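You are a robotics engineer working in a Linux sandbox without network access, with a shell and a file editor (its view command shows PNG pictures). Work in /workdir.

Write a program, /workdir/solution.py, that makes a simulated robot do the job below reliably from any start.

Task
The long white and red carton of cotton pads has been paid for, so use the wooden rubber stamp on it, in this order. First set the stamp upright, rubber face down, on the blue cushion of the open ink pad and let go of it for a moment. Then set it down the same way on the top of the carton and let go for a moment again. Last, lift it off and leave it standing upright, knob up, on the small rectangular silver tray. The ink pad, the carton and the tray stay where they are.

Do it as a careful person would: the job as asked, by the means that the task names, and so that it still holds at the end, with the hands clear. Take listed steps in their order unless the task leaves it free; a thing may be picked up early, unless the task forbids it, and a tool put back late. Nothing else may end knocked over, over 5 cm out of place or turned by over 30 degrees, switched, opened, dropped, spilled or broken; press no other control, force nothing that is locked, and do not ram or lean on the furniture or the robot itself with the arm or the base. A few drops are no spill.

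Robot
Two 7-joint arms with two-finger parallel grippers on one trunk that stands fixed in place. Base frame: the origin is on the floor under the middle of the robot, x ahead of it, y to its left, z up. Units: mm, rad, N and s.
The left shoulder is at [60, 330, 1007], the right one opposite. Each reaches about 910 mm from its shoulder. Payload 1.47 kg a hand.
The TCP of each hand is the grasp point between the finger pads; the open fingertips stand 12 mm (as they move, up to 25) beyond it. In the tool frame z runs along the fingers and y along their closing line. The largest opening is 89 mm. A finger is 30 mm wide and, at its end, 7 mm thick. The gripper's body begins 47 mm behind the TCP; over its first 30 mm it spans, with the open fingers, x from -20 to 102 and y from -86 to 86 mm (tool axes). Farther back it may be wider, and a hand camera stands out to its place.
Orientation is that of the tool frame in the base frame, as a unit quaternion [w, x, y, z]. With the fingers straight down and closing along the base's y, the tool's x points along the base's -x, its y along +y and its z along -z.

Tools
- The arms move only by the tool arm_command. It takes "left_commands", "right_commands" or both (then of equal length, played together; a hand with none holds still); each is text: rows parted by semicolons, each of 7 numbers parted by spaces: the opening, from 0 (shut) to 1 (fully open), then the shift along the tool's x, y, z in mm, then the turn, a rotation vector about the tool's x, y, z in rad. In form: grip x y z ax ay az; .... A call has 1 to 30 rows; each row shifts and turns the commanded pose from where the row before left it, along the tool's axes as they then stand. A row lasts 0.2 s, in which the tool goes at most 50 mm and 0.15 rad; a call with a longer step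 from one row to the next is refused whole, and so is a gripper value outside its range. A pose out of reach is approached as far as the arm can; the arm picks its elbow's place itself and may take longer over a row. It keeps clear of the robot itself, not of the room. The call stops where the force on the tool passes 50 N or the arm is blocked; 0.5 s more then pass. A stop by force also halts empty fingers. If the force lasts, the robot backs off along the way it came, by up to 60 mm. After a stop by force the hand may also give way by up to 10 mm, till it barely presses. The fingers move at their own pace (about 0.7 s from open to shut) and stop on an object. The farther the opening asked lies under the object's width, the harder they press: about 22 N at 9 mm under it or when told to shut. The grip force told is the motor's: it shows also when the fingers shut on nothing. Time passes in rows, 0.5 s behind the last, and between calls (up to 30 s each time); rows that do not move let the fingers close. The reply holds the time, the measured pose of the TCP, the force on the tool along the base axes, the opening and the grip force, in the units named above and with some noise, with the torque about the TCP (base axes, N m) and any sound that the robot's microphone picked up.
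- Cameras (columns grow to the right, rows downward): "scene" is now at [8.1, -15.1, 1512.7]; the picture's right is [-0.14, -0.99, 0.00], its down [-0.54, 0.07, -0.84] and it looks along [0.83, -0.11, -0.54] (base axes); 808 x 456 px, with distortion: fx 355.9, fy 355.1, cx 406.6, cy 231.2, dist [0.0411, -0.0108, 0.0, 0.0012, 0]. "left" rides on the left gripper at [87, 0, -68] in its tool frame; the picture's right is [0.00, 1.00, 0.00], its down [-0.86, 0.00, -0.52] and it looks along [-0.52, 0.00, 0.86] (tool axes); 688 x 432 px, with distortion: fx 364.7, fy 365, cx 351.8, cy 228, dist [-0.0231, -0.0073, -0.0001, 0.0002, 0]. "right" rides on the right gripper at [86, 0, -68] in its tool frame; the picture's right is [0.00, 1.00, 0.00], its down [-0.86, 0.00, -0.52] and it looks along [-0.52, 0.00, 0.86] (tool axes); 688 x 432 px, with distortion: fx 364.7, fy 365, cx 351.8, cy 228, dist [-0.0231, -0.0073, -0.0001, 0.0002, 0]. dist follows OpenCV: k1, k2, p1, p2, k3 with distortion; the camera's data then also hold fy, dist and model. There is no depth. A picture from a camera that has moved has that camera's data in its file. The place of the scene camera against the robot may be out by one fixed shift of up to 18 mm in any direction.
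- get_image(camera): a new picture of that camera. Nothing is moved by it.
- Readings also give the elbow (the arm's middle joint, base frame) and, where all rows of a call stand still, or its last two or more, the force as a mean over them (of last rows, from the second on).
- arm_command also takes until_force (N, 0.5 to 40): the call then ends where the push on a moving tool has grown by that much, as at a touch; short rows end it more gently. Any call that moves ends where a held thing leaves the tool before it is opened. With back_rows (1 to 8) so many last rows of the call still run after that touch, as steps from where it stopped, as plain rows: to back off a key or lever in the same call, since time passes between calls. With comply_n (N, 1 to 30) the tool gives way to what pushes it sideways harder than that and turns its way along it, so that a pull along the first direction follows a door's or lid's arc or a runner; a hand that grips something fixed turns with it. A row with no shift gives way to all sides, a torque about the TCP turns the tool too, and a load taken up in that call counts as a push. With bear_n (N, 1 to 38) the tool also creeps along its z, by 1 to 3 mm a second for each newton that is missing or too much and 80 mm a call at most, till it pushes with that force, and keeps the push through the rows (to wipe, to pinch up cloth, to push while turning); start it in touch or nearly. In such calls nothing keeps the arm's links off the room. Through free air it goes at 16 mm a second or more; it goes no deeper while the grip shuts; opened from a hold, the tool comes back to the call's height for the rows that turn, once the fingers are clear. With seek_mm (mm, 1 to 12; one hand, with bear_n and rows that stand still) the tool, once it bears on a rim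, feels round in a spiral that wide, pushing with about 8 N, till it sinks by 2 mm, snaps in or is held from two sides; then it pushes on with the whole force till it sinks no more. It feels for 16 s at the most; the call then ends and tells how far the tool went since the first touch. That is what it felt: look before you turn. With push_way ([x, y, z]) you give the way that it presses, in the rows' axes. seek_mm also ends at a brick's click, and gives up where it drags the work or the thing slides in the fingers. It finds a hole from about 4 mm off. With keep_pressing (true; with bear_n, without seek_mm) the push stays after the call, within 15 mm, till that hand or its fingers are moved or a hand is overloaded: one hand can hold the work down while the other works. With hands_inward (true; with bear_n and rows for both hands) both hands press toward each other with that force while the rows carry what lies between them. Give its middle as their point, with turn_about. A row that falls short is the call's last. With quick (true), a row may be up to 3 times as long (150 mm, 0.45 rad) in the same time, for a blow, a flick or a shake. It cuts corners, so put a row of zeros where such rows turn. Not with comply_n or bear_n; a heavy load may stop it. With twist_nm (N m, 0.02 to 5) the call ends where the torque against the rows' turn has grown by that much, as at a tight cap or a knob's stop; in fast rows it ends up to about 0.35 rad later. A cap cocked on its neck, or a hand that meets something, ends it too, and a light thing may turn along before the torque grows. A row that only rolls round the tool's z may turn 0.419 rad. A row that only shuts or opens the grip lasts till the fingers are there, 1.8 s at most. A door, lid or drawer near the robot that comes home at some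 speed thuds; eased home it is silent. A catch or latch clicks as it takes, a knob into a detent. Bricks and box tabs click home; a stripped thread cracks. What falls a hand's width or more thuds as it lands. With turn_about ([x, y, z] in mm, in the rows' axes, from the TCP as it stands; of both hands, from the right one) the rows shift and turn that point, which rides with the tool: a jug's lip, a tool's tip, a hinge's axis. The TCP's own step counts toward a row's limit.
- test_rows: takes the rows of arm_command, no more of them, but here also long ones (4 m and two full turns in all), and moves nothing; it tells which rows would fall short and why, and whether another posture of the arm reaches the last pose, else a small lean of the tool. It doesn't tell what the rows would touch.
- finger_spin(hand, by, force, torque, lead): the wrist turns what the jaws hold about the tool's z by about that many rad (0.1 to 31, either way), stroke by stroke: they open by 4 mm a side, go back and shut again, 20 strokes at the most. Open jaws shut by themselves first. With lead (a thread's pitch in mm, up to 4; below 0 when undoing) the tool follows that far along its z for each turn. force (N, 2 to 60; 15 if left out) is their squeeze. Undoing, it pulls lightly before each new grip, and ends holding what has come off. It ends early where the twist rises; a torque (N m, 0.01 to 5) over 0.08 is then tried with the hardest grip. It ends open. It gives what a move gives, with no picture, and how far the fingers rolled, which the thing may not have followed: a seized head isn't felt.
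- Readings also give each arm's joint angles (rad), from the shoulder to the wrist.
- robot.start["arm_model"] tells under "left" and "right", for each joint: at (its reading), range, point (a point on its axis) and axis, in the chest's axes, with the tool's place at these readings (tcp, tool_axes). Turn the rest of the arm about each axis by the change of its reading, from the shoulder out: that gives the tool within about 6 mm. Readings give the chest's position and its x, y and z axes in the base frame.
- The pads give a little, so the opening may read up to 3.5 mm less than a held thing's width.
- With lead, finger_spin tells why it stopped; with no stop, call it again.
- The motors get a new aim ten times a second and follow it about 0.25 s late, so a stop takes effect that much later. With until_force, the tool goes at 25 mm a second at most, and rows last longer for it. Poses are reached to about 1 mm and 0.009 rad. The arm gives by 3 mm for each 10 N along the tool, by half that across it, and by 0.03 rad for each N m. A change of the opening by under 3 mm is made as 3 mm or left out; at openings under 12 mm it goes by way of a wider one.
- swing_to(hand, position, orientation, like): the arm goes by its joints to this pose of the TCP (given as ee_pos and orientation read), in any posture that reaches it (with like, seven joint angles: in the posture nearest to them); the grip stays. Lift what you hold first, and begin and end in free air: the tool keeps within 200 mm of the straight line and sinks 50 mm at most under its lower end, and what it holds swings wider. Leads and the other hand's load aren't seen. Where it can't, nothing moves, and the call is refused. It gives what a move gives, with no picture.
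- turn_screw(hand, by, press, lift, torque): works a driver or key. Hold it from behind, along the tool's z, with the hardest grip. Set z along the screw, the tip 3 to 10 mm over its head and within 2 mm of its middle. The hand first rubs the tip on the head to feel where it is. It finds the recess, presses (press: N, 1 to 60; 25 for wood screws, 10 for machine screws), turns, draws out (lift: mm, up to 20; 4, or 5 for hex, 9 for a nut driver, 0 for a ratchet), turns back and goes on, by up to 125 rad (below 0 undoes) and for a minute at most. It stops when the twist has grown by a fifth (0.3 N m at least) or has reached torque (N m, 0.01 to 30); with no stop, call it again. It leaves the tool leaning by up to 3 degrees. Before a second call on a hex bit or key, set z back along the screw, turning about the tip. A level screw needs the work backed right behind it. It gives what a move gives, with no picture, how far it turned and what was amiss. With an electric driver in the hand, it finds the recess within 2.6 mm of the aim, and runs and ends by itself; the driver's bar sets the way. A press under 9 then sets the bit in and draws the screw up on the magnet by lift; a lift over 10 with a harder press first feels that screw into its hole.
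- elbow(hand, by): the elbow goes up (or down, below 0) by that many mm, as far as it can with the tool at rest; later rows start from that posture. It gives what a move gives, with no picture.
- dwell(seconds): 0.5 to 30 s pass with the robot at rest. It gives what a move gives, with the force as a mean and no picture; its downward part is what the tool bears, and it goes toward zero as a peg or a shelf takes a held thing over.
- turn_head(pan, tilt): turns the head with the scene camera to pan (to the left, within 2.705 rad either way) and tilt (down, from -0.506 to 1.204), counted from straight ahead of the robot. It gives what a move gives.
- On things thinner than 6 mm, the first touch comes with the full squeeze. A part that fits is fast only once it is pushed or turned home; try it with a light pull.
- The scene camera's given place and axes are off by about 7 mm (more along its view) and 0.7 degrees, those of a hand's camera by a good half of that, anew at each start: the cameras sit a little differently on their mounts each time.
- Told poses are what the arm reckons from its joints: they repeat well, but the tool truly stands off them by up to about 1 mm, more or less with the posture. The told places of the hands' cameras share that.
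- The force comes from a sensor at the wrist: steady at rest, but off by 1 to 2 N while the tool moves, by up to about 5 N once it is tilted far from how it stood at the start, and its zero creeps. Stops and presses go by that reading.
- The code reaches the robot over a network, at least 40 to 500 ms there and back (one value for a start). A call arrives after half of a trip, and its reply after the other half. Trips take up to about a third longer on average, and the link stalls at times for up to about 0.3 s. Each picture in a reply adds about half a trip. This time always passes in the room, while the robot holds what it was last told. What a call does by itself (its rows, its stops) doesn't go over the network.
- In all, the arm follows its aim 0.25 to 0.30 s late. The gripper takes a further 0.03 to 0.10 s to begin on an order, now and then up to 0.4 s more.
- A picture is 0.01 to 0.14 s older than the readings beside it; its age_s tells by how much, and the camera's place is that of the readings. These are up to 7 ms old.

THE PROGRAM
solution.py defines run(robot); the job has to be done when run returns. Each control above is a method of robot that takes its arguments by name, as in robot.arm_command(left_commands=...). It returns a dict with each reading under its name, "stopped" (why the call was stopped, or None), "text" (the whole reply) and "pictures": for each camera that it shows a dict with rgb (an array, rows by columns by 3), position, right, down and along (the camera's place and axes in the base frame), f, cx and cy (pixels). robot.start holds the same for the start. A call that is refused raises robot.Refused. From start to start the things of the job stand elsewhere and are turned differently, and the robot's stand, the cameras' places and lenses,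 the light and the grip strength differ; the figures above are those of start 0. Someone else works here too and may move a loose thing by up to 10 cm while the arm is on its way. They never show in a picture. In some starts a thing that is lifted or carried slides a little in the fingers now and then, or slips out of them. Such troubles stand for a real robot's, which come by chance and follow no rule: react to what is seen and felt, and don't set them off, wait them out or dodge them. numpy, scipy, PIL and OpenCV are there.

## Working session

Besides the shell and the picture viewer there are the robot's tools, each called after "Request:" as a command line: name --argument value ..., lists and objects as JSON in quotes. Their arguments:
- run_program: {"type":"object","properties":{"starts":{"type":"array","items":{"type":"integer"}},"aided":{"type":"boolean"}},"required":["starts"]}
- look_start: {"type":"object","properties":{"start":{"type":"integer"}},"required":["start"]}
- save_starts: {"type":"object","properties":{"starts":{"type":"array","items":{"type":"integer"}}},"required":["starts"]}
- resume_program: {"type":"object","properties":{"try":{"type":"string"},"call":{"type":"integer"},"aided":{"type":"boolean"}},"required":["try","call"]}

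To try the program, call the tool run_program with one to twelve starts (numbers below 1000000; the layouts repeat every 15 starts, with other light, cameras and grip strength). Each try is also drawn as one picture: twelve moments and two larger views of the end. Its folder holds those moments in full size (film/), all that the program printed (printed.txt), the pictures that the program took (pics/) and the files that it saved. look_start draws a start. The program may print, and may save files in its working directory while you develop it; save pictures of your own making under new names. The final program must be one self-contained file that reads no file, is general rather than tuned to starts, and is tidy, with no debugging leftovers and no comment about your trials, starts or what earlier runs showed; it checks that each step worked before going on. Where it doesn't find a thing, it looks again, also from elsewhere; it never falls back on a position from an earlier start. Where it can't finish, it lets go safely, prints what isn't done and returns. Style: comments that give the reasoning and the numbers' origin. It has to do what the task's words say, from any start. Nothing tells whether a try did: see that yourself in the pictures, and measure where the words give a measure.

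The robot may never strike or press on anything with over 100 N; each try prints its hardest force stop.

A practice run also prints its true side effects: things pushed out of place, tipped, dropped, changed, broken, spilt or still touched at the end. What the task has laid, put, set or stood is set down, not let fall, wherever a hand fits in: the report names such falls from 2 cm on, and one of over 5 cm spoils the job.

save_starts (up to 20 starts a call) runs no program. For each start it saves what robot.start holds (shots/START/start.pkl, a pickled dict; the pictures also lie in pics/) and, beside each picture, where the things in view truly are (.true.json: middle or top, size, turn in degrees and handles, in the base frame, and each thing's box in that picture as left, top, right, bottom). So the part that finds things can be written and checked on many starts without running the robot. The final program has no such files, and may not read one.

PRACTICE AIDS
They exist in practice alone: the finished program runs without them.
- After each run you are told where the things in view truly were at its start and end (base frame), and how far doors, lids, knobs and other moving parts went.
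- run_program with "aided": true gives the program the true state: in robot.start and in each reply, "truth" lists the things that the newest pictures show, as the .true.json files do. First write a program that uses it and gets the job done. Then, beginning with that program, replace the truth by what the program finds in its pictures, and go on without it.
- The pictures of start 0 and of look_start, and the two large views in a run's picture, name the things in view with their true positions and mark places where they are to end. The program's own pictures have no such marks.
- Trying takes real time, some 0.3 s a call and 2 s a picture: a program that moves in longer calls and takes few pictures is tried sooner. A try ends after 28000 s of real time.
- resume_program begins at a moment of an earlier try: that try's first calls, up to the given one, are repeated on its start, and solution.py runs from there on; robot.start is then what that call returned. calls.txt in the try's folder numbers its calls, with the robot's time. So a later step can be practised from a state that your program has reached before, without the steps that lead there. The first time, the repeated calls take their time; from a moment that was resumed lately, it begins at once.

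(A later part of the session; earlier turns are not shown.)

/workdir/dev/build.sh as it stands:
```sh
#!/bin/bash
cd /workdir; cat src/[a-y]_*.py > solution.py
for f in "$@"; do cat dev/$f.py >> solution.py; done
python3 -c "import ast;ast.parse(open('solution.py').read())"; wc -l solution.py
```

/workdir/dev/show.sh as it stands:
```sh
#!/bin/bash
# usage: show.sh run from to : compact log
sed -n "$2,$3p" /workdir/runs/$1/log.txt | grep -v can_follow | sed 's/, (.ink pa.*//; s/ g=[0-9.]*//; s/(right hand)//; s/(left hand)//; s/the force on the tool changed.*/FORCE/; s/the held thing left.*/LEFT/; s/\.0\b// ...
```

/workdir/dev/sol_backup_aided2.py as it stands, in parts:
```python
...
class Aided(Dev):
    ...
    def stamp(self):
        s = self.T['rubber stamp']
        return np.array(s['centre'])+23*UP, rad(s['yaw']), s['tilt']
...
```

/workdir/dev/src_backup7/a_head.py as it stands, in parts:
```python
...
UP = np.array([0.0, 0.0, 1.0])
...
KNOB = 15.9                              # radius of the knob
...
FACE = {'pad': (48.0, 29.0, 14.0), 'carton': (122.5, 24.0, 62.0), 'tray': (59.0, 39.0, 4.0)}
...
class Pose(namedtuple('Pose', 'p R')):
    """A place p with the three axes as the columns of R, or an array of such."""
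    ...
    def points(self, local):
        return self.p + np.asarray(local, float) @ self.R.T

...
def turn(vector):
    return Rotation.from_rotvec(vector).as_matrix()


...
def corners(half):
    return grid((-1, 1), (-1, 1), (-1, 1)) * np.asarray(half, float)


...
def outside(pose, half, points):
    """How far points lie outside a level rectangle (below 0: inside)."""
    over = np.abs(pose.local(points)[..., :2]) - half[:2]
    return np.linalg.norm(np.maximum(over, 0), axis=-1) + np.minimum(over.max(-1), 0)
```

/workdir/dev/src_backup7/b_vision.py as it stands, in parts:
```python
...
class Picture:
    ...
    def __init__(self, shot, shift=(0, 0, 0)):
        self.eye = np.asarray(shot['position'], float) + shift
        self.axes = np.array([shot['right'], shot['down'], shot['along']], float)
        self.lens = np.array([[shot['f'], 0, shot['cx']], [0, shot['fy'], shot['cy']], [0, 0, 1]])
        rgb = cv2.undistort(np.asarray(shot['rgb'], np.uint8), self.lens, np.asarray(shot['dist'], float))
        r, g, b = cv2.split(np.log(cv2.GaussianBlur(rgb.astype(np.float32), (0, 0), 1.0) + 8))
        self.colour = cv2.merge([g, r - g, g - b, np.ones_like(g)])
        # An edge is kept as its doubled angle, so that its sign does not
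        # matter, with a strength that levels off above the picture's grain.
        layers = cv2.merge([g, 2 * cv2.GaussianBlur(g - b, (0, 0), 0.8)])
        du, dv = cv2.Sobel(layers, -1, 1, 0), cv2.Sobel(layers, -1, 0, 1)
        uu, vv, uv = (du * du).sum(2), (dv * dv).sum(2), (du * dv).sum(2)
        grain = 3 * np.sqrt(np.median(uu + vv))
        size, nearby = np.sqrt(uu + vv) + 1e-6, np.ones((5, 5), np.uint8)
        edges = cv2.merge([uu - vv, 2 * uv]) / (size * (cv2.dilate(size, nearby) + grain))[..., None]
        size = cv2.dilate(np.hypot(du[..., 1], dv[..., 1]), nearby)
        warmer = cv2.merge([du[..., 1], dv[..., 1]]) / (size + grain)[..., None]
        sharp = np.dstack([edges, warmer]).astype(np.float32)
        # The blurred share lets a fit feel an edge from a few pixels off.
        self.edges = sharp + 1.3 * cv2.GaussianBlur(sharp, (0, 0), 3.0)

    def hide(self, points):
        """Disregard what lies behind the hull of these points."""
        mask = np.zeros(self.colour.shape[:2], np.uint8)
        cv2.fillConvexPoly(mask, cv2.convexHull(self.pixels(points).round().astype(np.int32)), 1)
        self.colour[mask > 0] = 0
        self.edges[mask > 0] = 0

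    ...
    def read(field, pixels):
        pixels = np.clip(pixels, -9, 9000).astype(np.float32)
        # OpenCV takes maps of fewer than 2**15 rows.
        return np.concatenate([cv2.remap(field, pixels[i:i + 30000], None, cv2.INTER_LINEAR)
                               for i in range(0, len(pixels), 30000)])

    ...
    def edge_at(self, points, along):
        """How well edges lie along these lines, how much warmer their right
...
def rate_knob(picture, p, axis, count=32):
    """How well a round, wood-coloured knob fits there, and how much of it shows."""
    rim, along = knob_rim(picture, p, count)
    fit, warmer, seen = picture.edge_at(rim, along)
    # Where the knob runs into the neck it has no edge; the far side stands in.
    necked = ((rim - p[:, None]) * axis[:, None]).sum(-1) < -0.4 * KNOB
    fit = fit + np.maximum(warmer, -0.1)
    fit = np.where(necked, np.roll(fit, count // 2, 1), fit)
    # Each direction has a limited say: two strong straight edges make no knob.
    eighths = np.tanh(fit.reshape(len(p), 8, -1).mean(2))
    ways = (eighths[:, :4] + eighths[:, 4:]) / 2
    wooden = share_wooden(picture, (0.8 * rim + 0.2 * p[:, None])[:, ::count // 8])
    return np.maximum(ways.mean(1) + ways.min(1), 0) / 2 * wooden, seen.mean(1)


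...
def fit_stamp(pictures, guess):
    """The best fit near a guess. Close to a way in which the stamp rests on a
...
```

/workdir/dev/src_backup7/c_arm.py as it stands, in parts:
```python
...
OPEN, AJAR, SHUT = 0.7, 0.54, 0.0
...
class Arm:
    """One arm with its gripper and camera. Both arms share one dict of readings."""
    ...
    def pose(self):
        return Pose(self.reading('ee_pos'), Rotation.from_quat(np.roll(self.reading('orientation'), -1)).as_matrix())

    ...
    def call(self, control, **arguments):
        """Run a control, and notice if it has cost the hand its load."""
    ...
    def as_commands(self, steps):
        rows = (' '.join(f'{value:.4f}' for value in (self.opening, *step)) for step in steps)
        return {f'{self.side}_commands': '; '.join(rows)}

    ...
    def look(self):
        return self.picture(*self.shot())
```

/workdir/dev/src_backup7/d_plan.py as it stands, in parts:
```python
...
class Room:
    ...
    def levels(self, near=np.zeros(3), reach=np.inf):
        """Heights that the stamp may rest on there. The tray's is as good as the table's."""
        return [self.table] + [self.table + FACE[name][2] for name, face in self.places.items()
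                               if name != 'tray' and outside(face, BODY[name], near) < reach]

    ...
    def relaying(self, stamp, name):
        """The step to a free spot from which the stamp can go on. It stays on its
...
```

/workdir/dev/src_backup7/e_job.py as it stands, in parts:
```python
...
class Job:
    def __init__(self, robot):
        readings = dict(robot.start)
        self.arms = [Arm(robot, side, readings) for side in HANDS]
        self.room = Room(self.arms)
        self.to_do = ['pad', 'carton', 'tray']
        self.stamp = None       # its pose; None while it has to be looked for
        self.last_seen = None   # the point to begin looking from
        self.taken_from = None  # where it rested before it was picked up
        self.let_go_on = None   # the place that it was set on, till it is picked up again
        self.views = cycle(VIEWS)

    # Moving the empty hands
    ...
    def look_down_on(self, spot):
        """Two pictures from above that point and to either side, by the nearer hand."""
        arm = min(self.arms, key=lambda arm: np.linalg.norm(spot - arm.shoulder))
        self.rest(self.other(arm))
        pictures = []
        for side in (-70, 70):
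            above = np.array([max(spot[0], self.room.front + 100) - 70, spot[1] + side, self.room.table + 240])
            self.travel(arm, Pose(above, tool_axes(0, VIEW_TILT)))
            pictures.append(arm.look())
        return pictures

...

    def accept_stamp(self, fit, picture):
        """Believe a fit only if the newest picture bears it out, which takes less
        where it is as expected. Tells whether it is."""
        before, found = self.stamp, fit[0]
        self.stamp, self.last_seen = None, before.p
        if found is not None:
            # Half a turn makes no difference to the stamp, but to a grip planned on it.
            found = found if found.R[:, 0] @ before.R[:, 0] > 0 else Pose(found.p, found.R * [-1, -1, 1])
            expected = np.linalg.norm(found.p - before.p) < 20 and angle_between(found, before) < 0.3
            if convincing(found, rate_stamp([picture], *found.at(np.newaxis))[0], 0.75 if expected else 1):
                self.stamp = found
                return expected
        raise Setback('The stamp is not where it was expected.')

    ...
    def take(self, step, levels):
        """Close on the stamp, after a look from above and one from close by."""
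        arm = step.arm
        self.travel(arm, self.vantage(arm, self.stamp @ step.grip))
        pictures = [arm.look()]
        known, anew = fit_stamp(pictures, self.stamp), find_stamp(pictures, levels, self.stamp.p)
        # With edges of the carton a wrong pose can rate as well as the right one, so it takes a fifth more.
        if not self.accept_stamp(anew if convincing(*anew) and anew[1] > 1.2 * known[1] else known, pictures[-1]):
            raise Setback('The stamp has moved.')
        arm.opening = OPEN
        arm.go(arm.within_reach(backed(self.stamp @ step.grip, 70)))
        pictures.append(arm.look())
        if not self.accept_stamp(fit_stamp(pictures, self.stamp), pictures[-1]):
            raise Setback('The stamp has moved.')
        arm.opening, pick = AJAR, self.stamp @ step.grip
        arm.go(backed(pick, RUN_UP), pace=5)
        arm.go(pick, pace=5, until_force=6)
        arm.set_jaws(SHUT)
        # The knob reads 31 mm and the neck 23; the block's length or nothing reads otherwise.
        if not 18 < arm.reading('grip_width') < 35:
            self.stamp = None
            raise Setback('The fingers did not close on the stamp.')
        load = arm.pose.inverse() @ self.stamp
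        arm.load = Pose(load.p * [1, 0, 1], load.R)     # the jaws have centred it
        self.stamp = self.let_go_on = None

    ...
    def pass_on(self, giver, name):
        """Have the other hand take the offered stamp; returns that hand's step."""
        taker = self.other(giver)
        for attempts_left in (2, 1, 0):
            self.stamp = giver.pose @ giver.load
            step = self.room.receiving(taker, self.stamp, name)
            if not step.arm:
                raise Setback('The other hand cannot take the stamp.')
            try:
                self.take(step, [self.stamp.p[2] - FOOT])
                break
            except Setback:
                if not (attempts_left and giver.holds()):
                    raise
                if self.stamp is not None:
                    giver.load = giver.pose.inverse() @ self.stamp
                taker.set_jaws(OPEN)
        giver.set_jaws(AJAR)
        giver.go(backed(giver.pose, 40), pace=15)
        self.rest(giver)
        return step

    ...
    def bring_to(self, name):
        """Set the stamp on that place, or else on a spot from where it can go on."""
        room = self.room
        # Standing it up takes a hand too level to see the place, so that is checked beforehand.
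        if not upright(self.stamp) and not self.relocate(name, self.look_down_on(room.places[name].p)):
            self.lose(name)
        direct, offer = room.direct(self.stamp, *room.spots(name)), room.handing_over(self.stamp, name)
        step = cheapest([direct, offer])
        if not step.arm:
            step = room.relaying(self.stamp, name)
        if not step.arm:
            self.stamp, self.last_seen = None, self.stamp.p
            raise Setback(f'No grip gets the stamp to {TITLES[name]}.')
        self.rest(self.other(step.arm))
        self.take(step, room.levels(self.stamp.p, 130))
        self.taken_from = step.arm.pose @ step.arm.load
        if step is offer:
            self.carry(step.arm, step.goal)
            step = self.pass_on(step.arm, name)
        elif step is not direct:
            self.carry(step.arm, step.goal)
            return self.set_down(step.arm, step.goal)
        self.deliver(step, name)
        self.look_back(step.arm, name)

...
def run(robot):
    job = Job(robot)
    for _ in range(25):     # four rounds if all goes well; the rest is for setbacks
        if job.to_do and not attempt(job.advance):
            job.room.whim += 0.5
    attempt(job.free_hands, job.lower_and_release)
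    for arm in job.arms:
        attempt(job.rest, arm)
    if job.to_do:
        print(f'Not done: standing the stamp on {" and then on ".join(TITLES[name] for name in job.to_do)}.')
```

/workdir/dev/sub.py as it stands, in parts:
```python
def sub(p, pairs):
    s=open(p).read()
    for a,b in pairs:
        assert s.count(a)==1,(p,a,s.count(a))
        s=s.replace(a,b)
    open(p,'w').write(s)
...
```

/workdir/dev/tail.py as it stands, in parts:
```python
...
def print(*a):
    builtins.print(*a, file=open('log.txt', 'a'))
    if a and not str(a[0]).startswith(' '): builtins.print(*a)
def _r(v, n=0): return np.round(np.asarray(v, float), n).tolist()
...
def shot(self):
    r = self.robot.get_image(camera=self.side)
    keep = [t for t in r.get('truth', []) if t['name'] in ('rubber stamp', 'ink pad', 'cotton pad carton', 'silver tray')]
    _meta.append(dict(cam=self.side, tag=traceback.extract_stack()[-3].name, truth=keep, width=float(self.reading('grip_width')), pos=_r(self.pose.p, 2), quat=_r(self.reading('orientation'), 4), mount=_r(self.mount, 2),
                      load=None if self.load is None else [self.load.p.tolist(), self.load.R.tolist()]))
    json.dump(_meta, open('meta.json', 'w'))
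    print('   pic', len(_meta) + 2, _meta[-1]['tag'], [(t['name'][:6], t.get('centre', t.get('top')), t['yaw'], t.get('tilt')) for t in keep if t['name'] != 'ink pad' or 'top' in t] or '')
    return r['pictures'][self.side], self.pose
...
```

```bash
cd /workdir; dev/show.sh 033_start464 126 140 q; sed -n '129,137p' runs/033_start464/log.txt | cut -c150-420
```

```text
   209.1 r arm_c28  p=[642.2,143.5,902.4] h49 t23 F=[-0.2,0.1,-0.4] w=30.8 q=[0.4,0.82,0.41,1.22,-0.31,0.76,-0.04] 
   pic 27 deliver [('rubber',[643,144,888],116,0)
     refit tray True 0.97 [0.7,-0.2,0] [643.1,142.9,804.9]
   212.3 r arm_c11  p=[636.1,131.9,930.2] h49 t90 F=[-0.5,0.3,0.3] w=30.8 q=[0.36,1.01,0.3,1.7,-0.38,-1.05,-0.08] ['the right forearm leant on something,up to 51 N','hard
   213.8 r arm_c6 ['until_force'] p=[640.3,135,938.3] h49 t92 F=[-0.1,0.4,0.1] w=30.8 q=[0.36,1.03,0.3,1.66,-0.39,-1.07,-0.09] ['the right forearm leant on something,up t
  PRACTICE TIP at [640,135,938]
   218.5 r arm_c1  p=[640.2,135.1,984.3] h49 t92 F=[0,0.5,0.6] w=0 q=[0.34,0.91,0.31,1.71,-0.37,-1.01,-0.07] ['hardest press of base,trunk or arm so far: 56 N','stops so 
The stamp has slipped out of the right hand.
   219.9 r arm_c1  p=[640.2,135.1,984.3] h49 t92 F=[-0.1,0.3,0.6] w=62.4 q=[0.34,0.91,0.31,1.71,-0.37,-1.01,-0.07] ['hardest press of base,trunk or arm so far: 56 N','sto
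   221.7 r arm_c6  p=[581.3,67,1020.2] h49 t91 F=[-0.2,0.3,-0.1] w=62.4 q=[0.25,0.62,0.31,2.12,-0.39,-1.14,-0.03] ['hardest press of base,trunk or arm so far: 56 N','stop
   225.4 r swing1  p=[449.4,-420.4,1149.9] h0 t15 F=[0.3,0,0] w=62 q=[-0.23,-0.44,-0.03,2.02,0.05,1.31,-0.26] ['hardest press of base,trunk or arm so far: 56 N','stops so
   228.2 l swing1  p=[569.9,66.3,1040.9] h0 t31 F=[-0.3,-0.3,-0.2] w=62.4 q=[0.37,0,0.18,2,-0.43,0.71,0.82] ['hardest press of base,trunk or arm so far: 56 N','stops so f
   pic 28 look_down_on [('rubber',[664,284,816],-167,89)
   230.4 l swing1  p=[569.8,204.3,1041.2] h0 t31 F=[-0.4,0,-0.2] w=62.4 q=[0.26,-0.18,0.02,2.23,-0.25,0.6,0.44] ['hardest press of base,trunk or arm so far: 56 N','stops 
   pic 29 look_down_on [('rubber',[664,284,816],-167,89)
m leant on something, up to 51 N', 'hardest press of base, trunk or arm so far: 44 N', 'stops so far: 1', 'stopped in row 11 (right hand): the arm was blocked (forearm on something o
he right forearm leant on something, up to 57 N', 'hardest press of base, trunk or arm so far: 56 N', 'stops so far: 2', 'stopped in row 4 (right hand): the arm was blocked (forearm on something ou

base, trunk or arm so far: 56 N', 'stops so far: 2']

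 base, trunk or arm so far: 56 N', 'stops so far: 2']
f base, trunk or arm so far: 56 N', 'stops so far: 2']
f base, trunk or arm so far: 56 N', 'stops so far: 2']
se, trunk or arm so far: 56 N', 'stops so far: 2']
```

```bash
cd /workdir; python3 - <<'EOF'
exec(open('dev/sub.py').read())
sub('src/b_vision.py',[
("""        self.edges = sharp + 1.3 * cv2.GaussianBlur(sharp, (0, 0), 3.0)
""","""        self.edges = sharp + 1.3 * cv2.GaussianBlur(sharp, (0, 0), 3.0)
        self.credit = 0.0   # what a hidden part of the knob's outline counts for; a plain one gives 1
"""),
("""    fit, warmer, seen = picture.edge_at(rim, along)
    # Where the knob runs into the neck it has no edge; the far side stands in.
    necked = ((rim - p[:, None]) * axis[:, None]).sum(-1) < -0.4 * KNOB
    fit = fit + np.maximum(warmer, -0.1)
""","""    fit, warmer, seen = picture.edge_at(rim, along)
    fit = np.where(seen, fit + np.maximum(warmer, -0.1), picture.credit)
    # Where the knob runs into the neck it has no edge; the far side stands in.
    necked = ((rim - p[:, None]) * axis[:, None]).sum(-1) < -0.4 * KNOB
"""),
])
sub('src/e_job.py',[
("""    def accept_stamp(self, fit, picture):
""","""    def look_at_stamp(self, arm):
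        \"\"\"Where the stamp lies beside the carton, the carton's top may hide most of the knob,
        and its edge pass for the knob's. So it is left out, with 2 mm for the error of its pose.\"\"\"
        picture, top = arm.look(), self.room.places['carton']
        if self.stamp.p[2] < top.p[2] - 2 * KNOB and outside(top, FACE['carton'], self.stamp.p) < FACE['carton'][2]:
            picture.hide(top.points(corners(np.add(FACE['carton'], 2) * [1, 1, 0])))
            picture.credit = 0.9
        return picture

    def accept_stamp(self, fit, picture):
"""),
("""        pictures = [arm.look()]
        known, anew""","""        pictures = [self.look_at_stamp(arm)]
        known, anew"""),
("""        pictures.append(arm.look())
        if not self.accept_stamp(fit_stamp(pictures, self.stamp), pictures[-1]):""","""        pictures.append(self.look_at_stamp(arm))
        if not self.accept_stamp(fit_stamp(pictures, self.stamp), pictures[-1]):"""),
("range(25):     # four","range(40):     # four"),
("""        self.let_go_on = None   # the place that it was set on, till it is picked up again
""","""        self.let_go_on = None   # the place that it was set on, till it is picked up again
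        self.misses = 0         # attempts in a row that did not get hold of it
"""),
("""        if not step.arm:
            step = room.relaying(self.stamp, name)
        if not step.arm:
""","""        # The way over a free spot allows other grips, so it is also tried when these keep failing.
        if not step.arm or self.misses % 4 == 3:
            relay = room.relaying(self.stamp, name)
            step = relay if relay.arm else step
        if not step.arm:
"""),
("""        self.take(step, room.levels(self.stamp.p, 130))
        self.taken_from = step.arm.pose @ step.arm.load
""","""        self.misses += 1
        self.take(step, room.levels(self.stamp.p, 130))
        self.misses, self.taken_from = 0, step.arm.pose @ step.arm.load
"""),
])
EOF
awk 'length>120' src/*.py; sed -i "s/traceback.extract_stack()\[-3\].name/[f.name for f in traceback.extract_stack() if f.name not in ('look','shot','look_at_stamp')][-1]/" dev/tail.py; dev/build.sh tail; dev/show.sh 033_start463 118 132; sed -n '112,128p' runs/033_start463/calls.txt | cut -c1-120
```

```text
1473 solution.py
     accept ([629.1,-345.7,923.6],'yaw',-0.9,'lean',0) 0.44 0.41
   189 r arm_c3  p=[609.5,-341,968.9] h-11 t22 F=[-0.7,0.2,0.5] w=48 
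   192.1 r arm_c12 ['until_force'] p=[628.3,-345.9,917.2] h-11 t22 F=[-0.8,-0.2,0.5] w=48 
   193.4 r arm_c1  p=[628.2,-346.1,917] h-11 t22 F=[-0.5,0,0.6] w=30.8 
   194.7 r arm_c3  p=[627.9,-346.2,953] h-11 t22 F=[-0.4,0.2,-0.3] w=30.8 
   197.9 r arm_c30  p=[714.7,-189.7,904.8] h6 t22 F=[-0.4,-0.2,0.6] w=0 ['stopped in row 13 : LEFT
The stamp has slipped out of the right hand.
   199.4 r arm_c1  p=[714.7,-189.3,904.7] h7 t22 F=[-0.5,0,0.2] w=62.4 
   201.1 r arm_c5  p=[681.1,-193.3,1021.2] h7 t22 F=[-0.3,-0.2,0.4] w=62.4 
   202.3 r swing1  p=[644.2,-259.8,1041.6] h0 t31 F=[-0.6,0.3,0.8] w=62.4 
   pic 27 look_down_on [('rubber',[725,-277,816],-1,89)
   204.1 r swing1  p=[645.4,-119.3,1041.3] h0 t31 F=[-0.7,0.3,0.5] w=62.4 
   pic 28 look_down_on [('rubber',[725,-277,816],-1,89)
     find_stamp (2,([726.4,-299,816.9],'yaw',-1.2,'lean',90),0.69) 5.4s
112 237.2 s get_image
113 245.2 s swing_to
114 247.1 s swing_to
115 247.2 s get_image
116 249.7 s swing_to
117 249.8 s get_image
118 252.0 s swing_to
119 255.0 s swing_to
120 255.2 s get_image
121 259.8 s arm_command
122 260.0 s get_image
123 262.7 s arm_command
124 265.6 s swing_to
125 265.7 s get_image
126 267.3 s swing_to
127 267.4 s get_image
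128 274.5 s swing_to
```

```bash
cd /workdir; ls dev/tail*; cat > dev/tail_resume.py <<'EOF'


# ---- practice only: resume with the jaws opened first
_run2 = run
def run(robot):
    if 'arm_model' not in robot.start: print('no arm model')
    robot.arm_command(left_commands='1 0 0 0 0 0 0', right_commands='1 0 0 0 0 0 0')
    _run2(robot)
_init = Job.__init__
def _job(self, robot):
    _init(self, robot); self.to_do = ['tray']
Job.__init__ = _job
EOF
dev/build.sh tail tail_resume
```

```text
dev/tail.py
dev/tail_carry.py
dev/tail_drop.py
dev/tail_topple.py
1485 solution.py
```

Request:
resume_program --try "033_start463" --call 118 --aided true

```text
start 463: the program ran to its end; ended at 350 s after 40 calls; force stops 0; side effects: none; picture: runs/034_start463/film.png
truly, at the start (base frame, mm): rubber stamp middle [710.0, -269.0, 839.0], turned -26.0 degrees; ink pad top [616.0, -10.0, 814.0], turned 155.0 degrees; cotton pad carton middle [629.0, -343.0, 831.0], turned 1.0 degrees; silver tray top [603.0, 181.0, 804.0], turned -107.0 degrees; silver display tray middle [603.0, 181.0, 804.0], turned -107.0 degrees; ink pad middle [601.0, -43.0, 808.0], turned 155.0 degrees
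truly, at the end (base frame, mm): rubber stamp middle [605.0, 181.0, 843.0], turned 84.0 degrees; ink pad top [624.0, -14.0, 814.0], turned 156.0 degrees; cotton pad carton middle [627.0, -346.0, 831.0], turned 0.0 degrees; silver tray top [603.0, 181.0, 804.0], turned -107.0 degrees; silver display tray middle [603.0, 181.0, 804.0], turned -107.0 degrees
truly, parts that move: coil winder crank turns from 0 (shut) to 360 (open) degrees: 0 at the start, 0 to 0 on the way, 0 at the end; copper wire reel turns from 0 (shut) to 360 (open) degrees: 0 at the start, 0 to 0 on the way, 0 at the end
The stamp stands on the tray.
```

```bash
cd /workdir; dev/show.sh 034_start463 14 80
```

```text
     mount_shift [0.8,-1.6,-2] 0.5s
     table_height 803.084870920577 3.8s
     find_place ('pad',6,([627.3,-13.2,814.8],'yaw',155.9,'lean',0),1.04) 9.4s
     find_place ('carton',6,([631.2,-344.8,864.5],'yaw',-0,'lean',0),1.05) 5.9s
     find_place ('tray',6,([605.2,181.9,805.5],'yaw',73.6,'lean',0),1) 7.9s
     find_stamp (6,([845.6,596.3,864.4],'yaw',71.5,'lean',11),0.19) 8.2s
     find_stamp (6,([727.9,-296.2,820.4],'yaw',-0.2,'lean',90),0.52) 18.6s
     table_front (544.2246701556022,np.float64(801.5860319165745)) 0.1s
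   296.5 r swing1  p=[450.7,-419.7,1150.2] h-0 t15 F=[-0.5,-0.1,0.5] w=88.8 
   297.9 l swing1  p=[574.2,111.6,1041.7] h-0 t31 F=[-0.1,-0.8,-0.1] w=88.8 
   pic 9 look_down_on [('rubber',[725,-277,816],-1,89)
   300.2 l swing1  p=[574.4,250.7,1041.8] h-0 t31 F=[-0.2,-0.7,0.1] w=88.8 
   pic 10 look_down_on [('rubber',[725,-277,816],-1,89)
     refit tray True 1.09 [-1.4,0.1,0] [603.8,182.1,805.6]
   302.4 l swing1  p=[449.7,419.5,1149.8] h0 t15 F=[0.4,-0.4,0.2] w=88.8 
  TAKE right cost 12.3 tilt 5/95 roll -93/-46 goal ([603.8,182,867.6],'yaw',87.6,'lean',0)
   306.2 r swing1  p=[714.3,-285.5,1021.3] h-90 t5 F=[-0.4,0,0] w=88.8 
   pic 11 take [('rubber',[725,-277,816],-1,89)
     find_stamp (1,([725.4,-299.7,811.4],'yaw',-1,'lean',90),0.5) 1.4s
     accept ([725.3,-299.8,811.5],'yaw',-1.1,'lean',90) 0.5 0.5
   309.8 r arm_c5  p=[725.4,-294.9,894.6] h-91 t5 F=[-0.8,-0.3,0.4] w=62 
   pic 12 take [('rubber',[725,-277,816],-1,89)
     accept ([724.5,-301.3,815.7],'yaw',-1.6,'lean',90) 0.52 0.42
   312 r arm_c3  p=[724.4,-298.6,881.6] h-91 t5 F=[0.2,-0.3,0.4] w=48 
   314.8 r arm_c11 ['until_force'] p=[724.6,-303,828.5] h-92 t5 F=[0.1,-0.2,0.3] w=48 
   316.5 r arm_c1  p=[724.8,-303.4,828.7] h-92 t5 F=[-0.2,0,2.5] w=31.2 
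   319.4 r arm_c11  p=[724,-304.2,954.3] h-92 t5 F=[-0.3,-0.4,-0.7] w=31.2 
   321 r arm_c4  p=[701.9,-304.3,1051] h-92 t5 F=[-0.1,0,-0.1] w=31.2 
   323.9 r swing1  p=[590.9,182.5,1051.1] h-2 t95 F=[-0.5,0,0.4] w=31.2 
   325.6 r arm_c5  p=[590.4,183.3,915.9] h-2 t95 F=[-1.3,-0.3,0] w=31.2 
   326.9 r arm_c3 ['until_force'] p=[591.3,182.3,903.4] h-3 t95 F=[-0.9,0.2,0.2] w=31.2 
   332.3 r arm_c28 ['until_force'] p=[590.5,182.4,869.9] h-2 t95 F=[-0.4,0.1,1.3] w=31.2 ["stopped in row 24 : FORCE
   334.6 r arm_c8 ['bear_n'] p=[590.8,182.7,869.6] h-2 t95 F=[-0.8,-0.6,4.6] w=31.2 
   336.3 r arm_c1  p=[590.7,182.7,869.6] h-2 t95 F=[-0.6,0.2,0.8] w=62.4 
   338.4 r dwell1  p=[590.7,182.8,869.7] h-2 t96 F=[-0.6,0.2,0.8] w=62.4 
   339.8 r arm_c4  p=[520,185.1,860.9] h-2 t95 F=[-0.5,0.1,0.7] w=62.4 
   pic 13 look_back [('rubber',[605,181,843],84,0)
   342.8 r arm_c9  p=[442.4,190.1,1021.1] h-2 t91 F=[-0.8,0.2,0.5] w=62.4 
   pic 14 look_back [('rubber',[605,181,843],84,0)
     find_stamp (2,([606.8,180.8,865.8],'yaw',84.5,'lean',0),0.61) 3.2s
     refit tray True 0.91 [-1.2,1,0] [602.6,183.1,805.6]
The stamp stands on the tray.
   350.4 r swing1  p=[450.3,-419.8,1149.7] h-0 t15 F=[-0.4,-0.1,0.4] w=62.4 
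```

View /workdir/runs/034_start463/film.png

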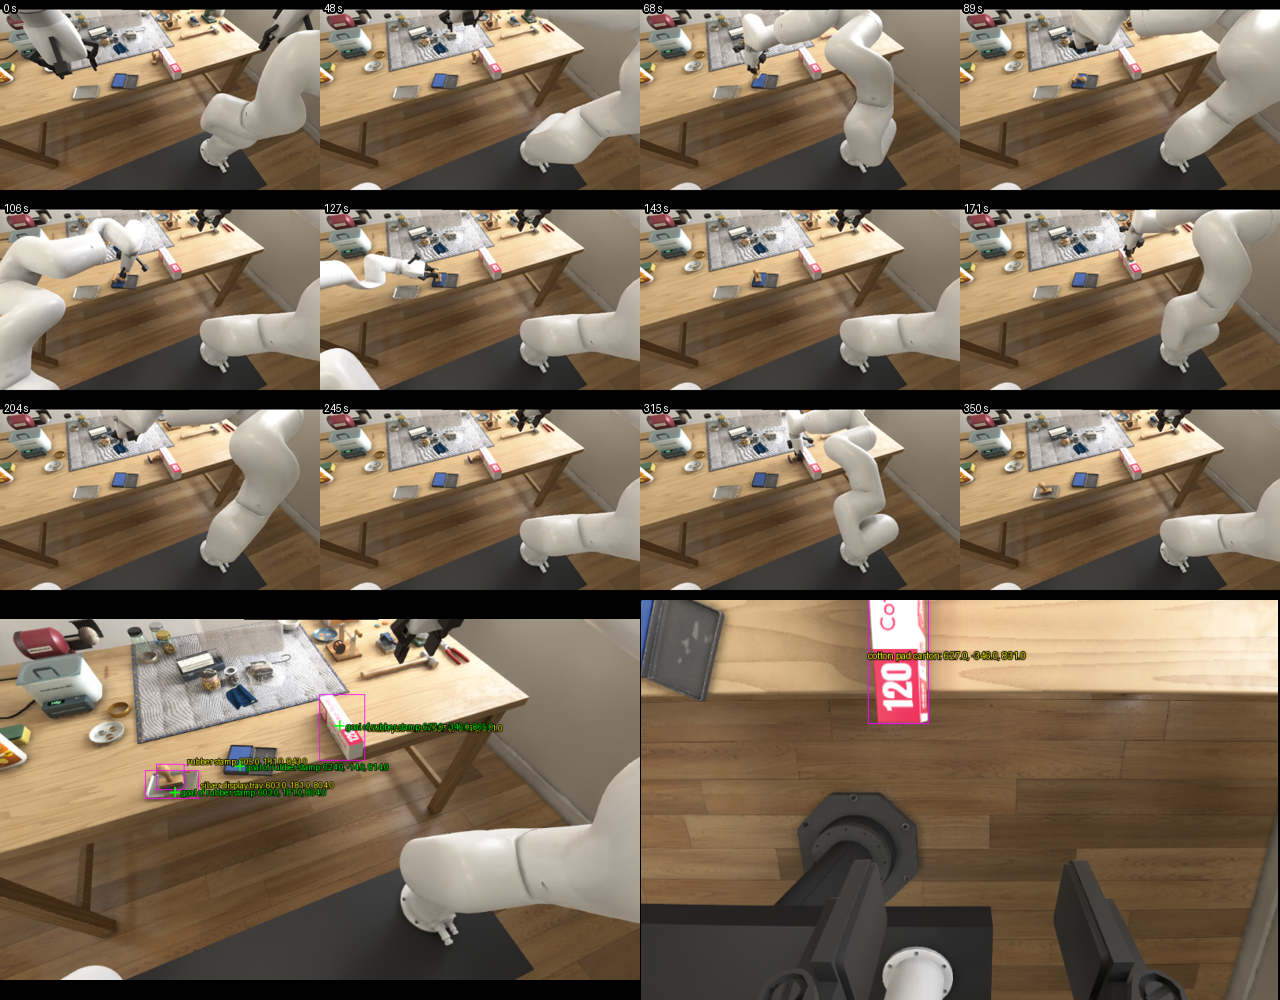

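```bash
cd /workdir; cat dev/tail_drop.py; cat dev/tail_carry.py | head -30
```

```text
# ---- practice only: open the hand in mid-carry once, to exercise the search and the regrips
_plan = {}
_follow = Arm.follow
def follow(self, path, pace=30.0, **o):
    if self.load is not None and len(path) > 4 and not _plan.get('done'):
        _plan['n'] = _plan.get('n', 0) + 1
        if _plan['n'] >= _plan['leg']:
            _plan['done'] = True
            k = max(1, int(len(path) * _plan['share']))
            _follow(self, path[:k], pace)
            t = self.pose
            print('  PRACTICE DROP at', _r(t.p))
            _follow(self, [Pose(t.p + 15 * UP, t.R @ turn([_plan['a'], _plan['b'], 0]))], pace)
            self.opening = 0.6
            self.robot.arm_command(**self.as_commands([np.zeros(6)]))
            self.opening = SHUT
            self.call('arm_command', **self.as_commands([np.zeros(6)]))
    return _follow(self, path, pace, **o)
Arm.follow = follow
_run = run
def run(robot):
    g = np.random.default_rng(int(abs(robot.start['left_ee_pos'][0] * 1000 + robot.start['right_ee_pos'][1] * 10)))
    _plan.update(leg=int(g.integers(1, 4)), share=g.uniform(0.3, 0.8), a=g.choice([-.5, .5]) * g.integers(2), b=g.choice([-.5, .5]))
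    print('  PLAN', _plan)
    _run(robot)


def run(robot):
    robot.start.setdefault('arm_model', {'left': {'at': [0.12898, 0.1131, 0.41818, 1.43658, -0.04625, 1.60151, -2.5981], 'range': [[-3.05433, 3.05433], [-2.02458, 2.05949], [-3.05433, 3.05433], [-0.05236, 3.15905], [-3.05433, 3.05433], [-1.65806, 3.10669], [-3.05433, 3.05433]], 'point': [[60.0, 330.0, 0.0], [60.0, 330.0, 0.0], [92.8, 325.7, 291.1], [137.3, 298.5, 285.7], [430.2, 125.8, 373.6], [430.2, 125.8, 373.6], [495.2, 86.5, 276.6]], 'axis': [[0.0, 0.0, -1.0], [0.1286, 0.9917, 0.0], [-0.1119, 0.0145, -0.9936], [0.5176, 0.8544, -0.0458], [-0.8556, 0.5167, -0.0307], [0.5169, 0.856, 0.0003], [-0.0001, -0.0003, 1.0]], 'slides': [False, False, False, False, False, False, False], 'tcp': [495.3, 86.6, 126.8], 'tool_axes': [[-1.0, -0.0003, -0.0001], [-0.0003, 1.0, 0.0003], [0.0001, 0.0003, -1.0]]}, 'right': {'at': [1.03847, -0.61174, -0.77493, 2.10801, -0.41434, 1.50378, -2.74942], 'range': [[-3.05433, 3.05433], [-2.02458, 2.05949], [-3.05433, 3.05433], [-0.05236, 3.15905], [-3.05433, 3.05433], [-1.65806, 3.10669], [-3.05433, 3.05433]], 'point': [[60.0, -330.0, 0.0], [60.0, -330.0, 0.0], [-25.4, -475.0, 239.9], [21.8, -467.1, 261.4], [353.9, -363.6, 309.4], [353.9, -363.6, 309.4], [424.2, -334.6, 212.4]], 'axis': [[0.0, 0.0, 1.0], [-0.8616, 0.5076, 0.0], [-0.2915, -0.4948, 0.8187], [-0.3249, 0.8562, 0.4017], [0.9221, 0.3811, -0.0665], [-0.382, 0.9242, 0.0], [0.0004, 0.0002, -1.0]], 'slides': [False, False, False, False, False, False, False], 'tcp': [424.3, -334.6, 62.6], 'tool_axes': [[-1.0, 0.0002, -0.0004], [0.0002, 1.0, 0.0002], [0.0004, 0.0002, -1.0]]}})
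    job = Job(robot)
    arm = job.arms[1]
    arm.opening = SHUT
    goal = Pose(np.array([632.6, -421.0, 1052.7]), tool_axes(np.radians(22), np.radians(95)))
    print('joints', arm.joints_for(goal), arm.reading('joint angles'), arm.reading('grip_width'))
    print(attempt(arm.swing, goal))
```

```bash
cd /workdir; cat > dev/tail_near.py <<'EOF'


# ---- practice only: let the stamp fall beside the carton, on the way there and on the way back
_plan = {'left': {'carton', 'tray'}}
_follow = Arm.follow
def follow(self, path, pace=30.0, **o):
    job = _plan['job']
    if self.load is not None and len(path) > 4 and job.to_do[0] in _plan['left'] and 'carton' in job.room.places:
        d = np.array([outside(job.room.places['carton'], FACE['carton'], (t @ self.load).p) for t in path])
        if d.min() < 10:
            g = _plan['g']
            _plan['left'].discard(job.to_do[0])
            k = int(np.abs(d - g.uniform(15, 70)).argmin())
            _follow(self, path[:k + 1], pace)
            t = self.pose
            print('  PRACTICE DROP at', _r(t.p), d[k])
            _follow(self, [Pose(t.p + 5 * UP, t.R @ turn([g.uniform(-.5, .5), g.uniform(-.3, .6), 0]))], pace)
            self.opening = 0.6
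            self.robot.arm_command(**self.as_commands([np.zeros(6)]))
            self.opening = SHUT
            self.call('arm_command', **self.as_commands([np.zeros(6)]))
    return _follow(self, path, pace, **o)
Arm.follow = follow
_init = Job.__init__
def _job(self, robot):
    _init(self, robot); _plan['job'] = self
    _plan['g'] = np.random.default_rng(int(abs(robot.start['left_ee_pos'][0] * 1000 + robot.start['right_ee_pos'][1] * 10)))
Job.__init__ = _job
EOF
dev/build.sh tail tail_near; cp -r src dev/src_backup8
```

```text
1501 solution.py
```

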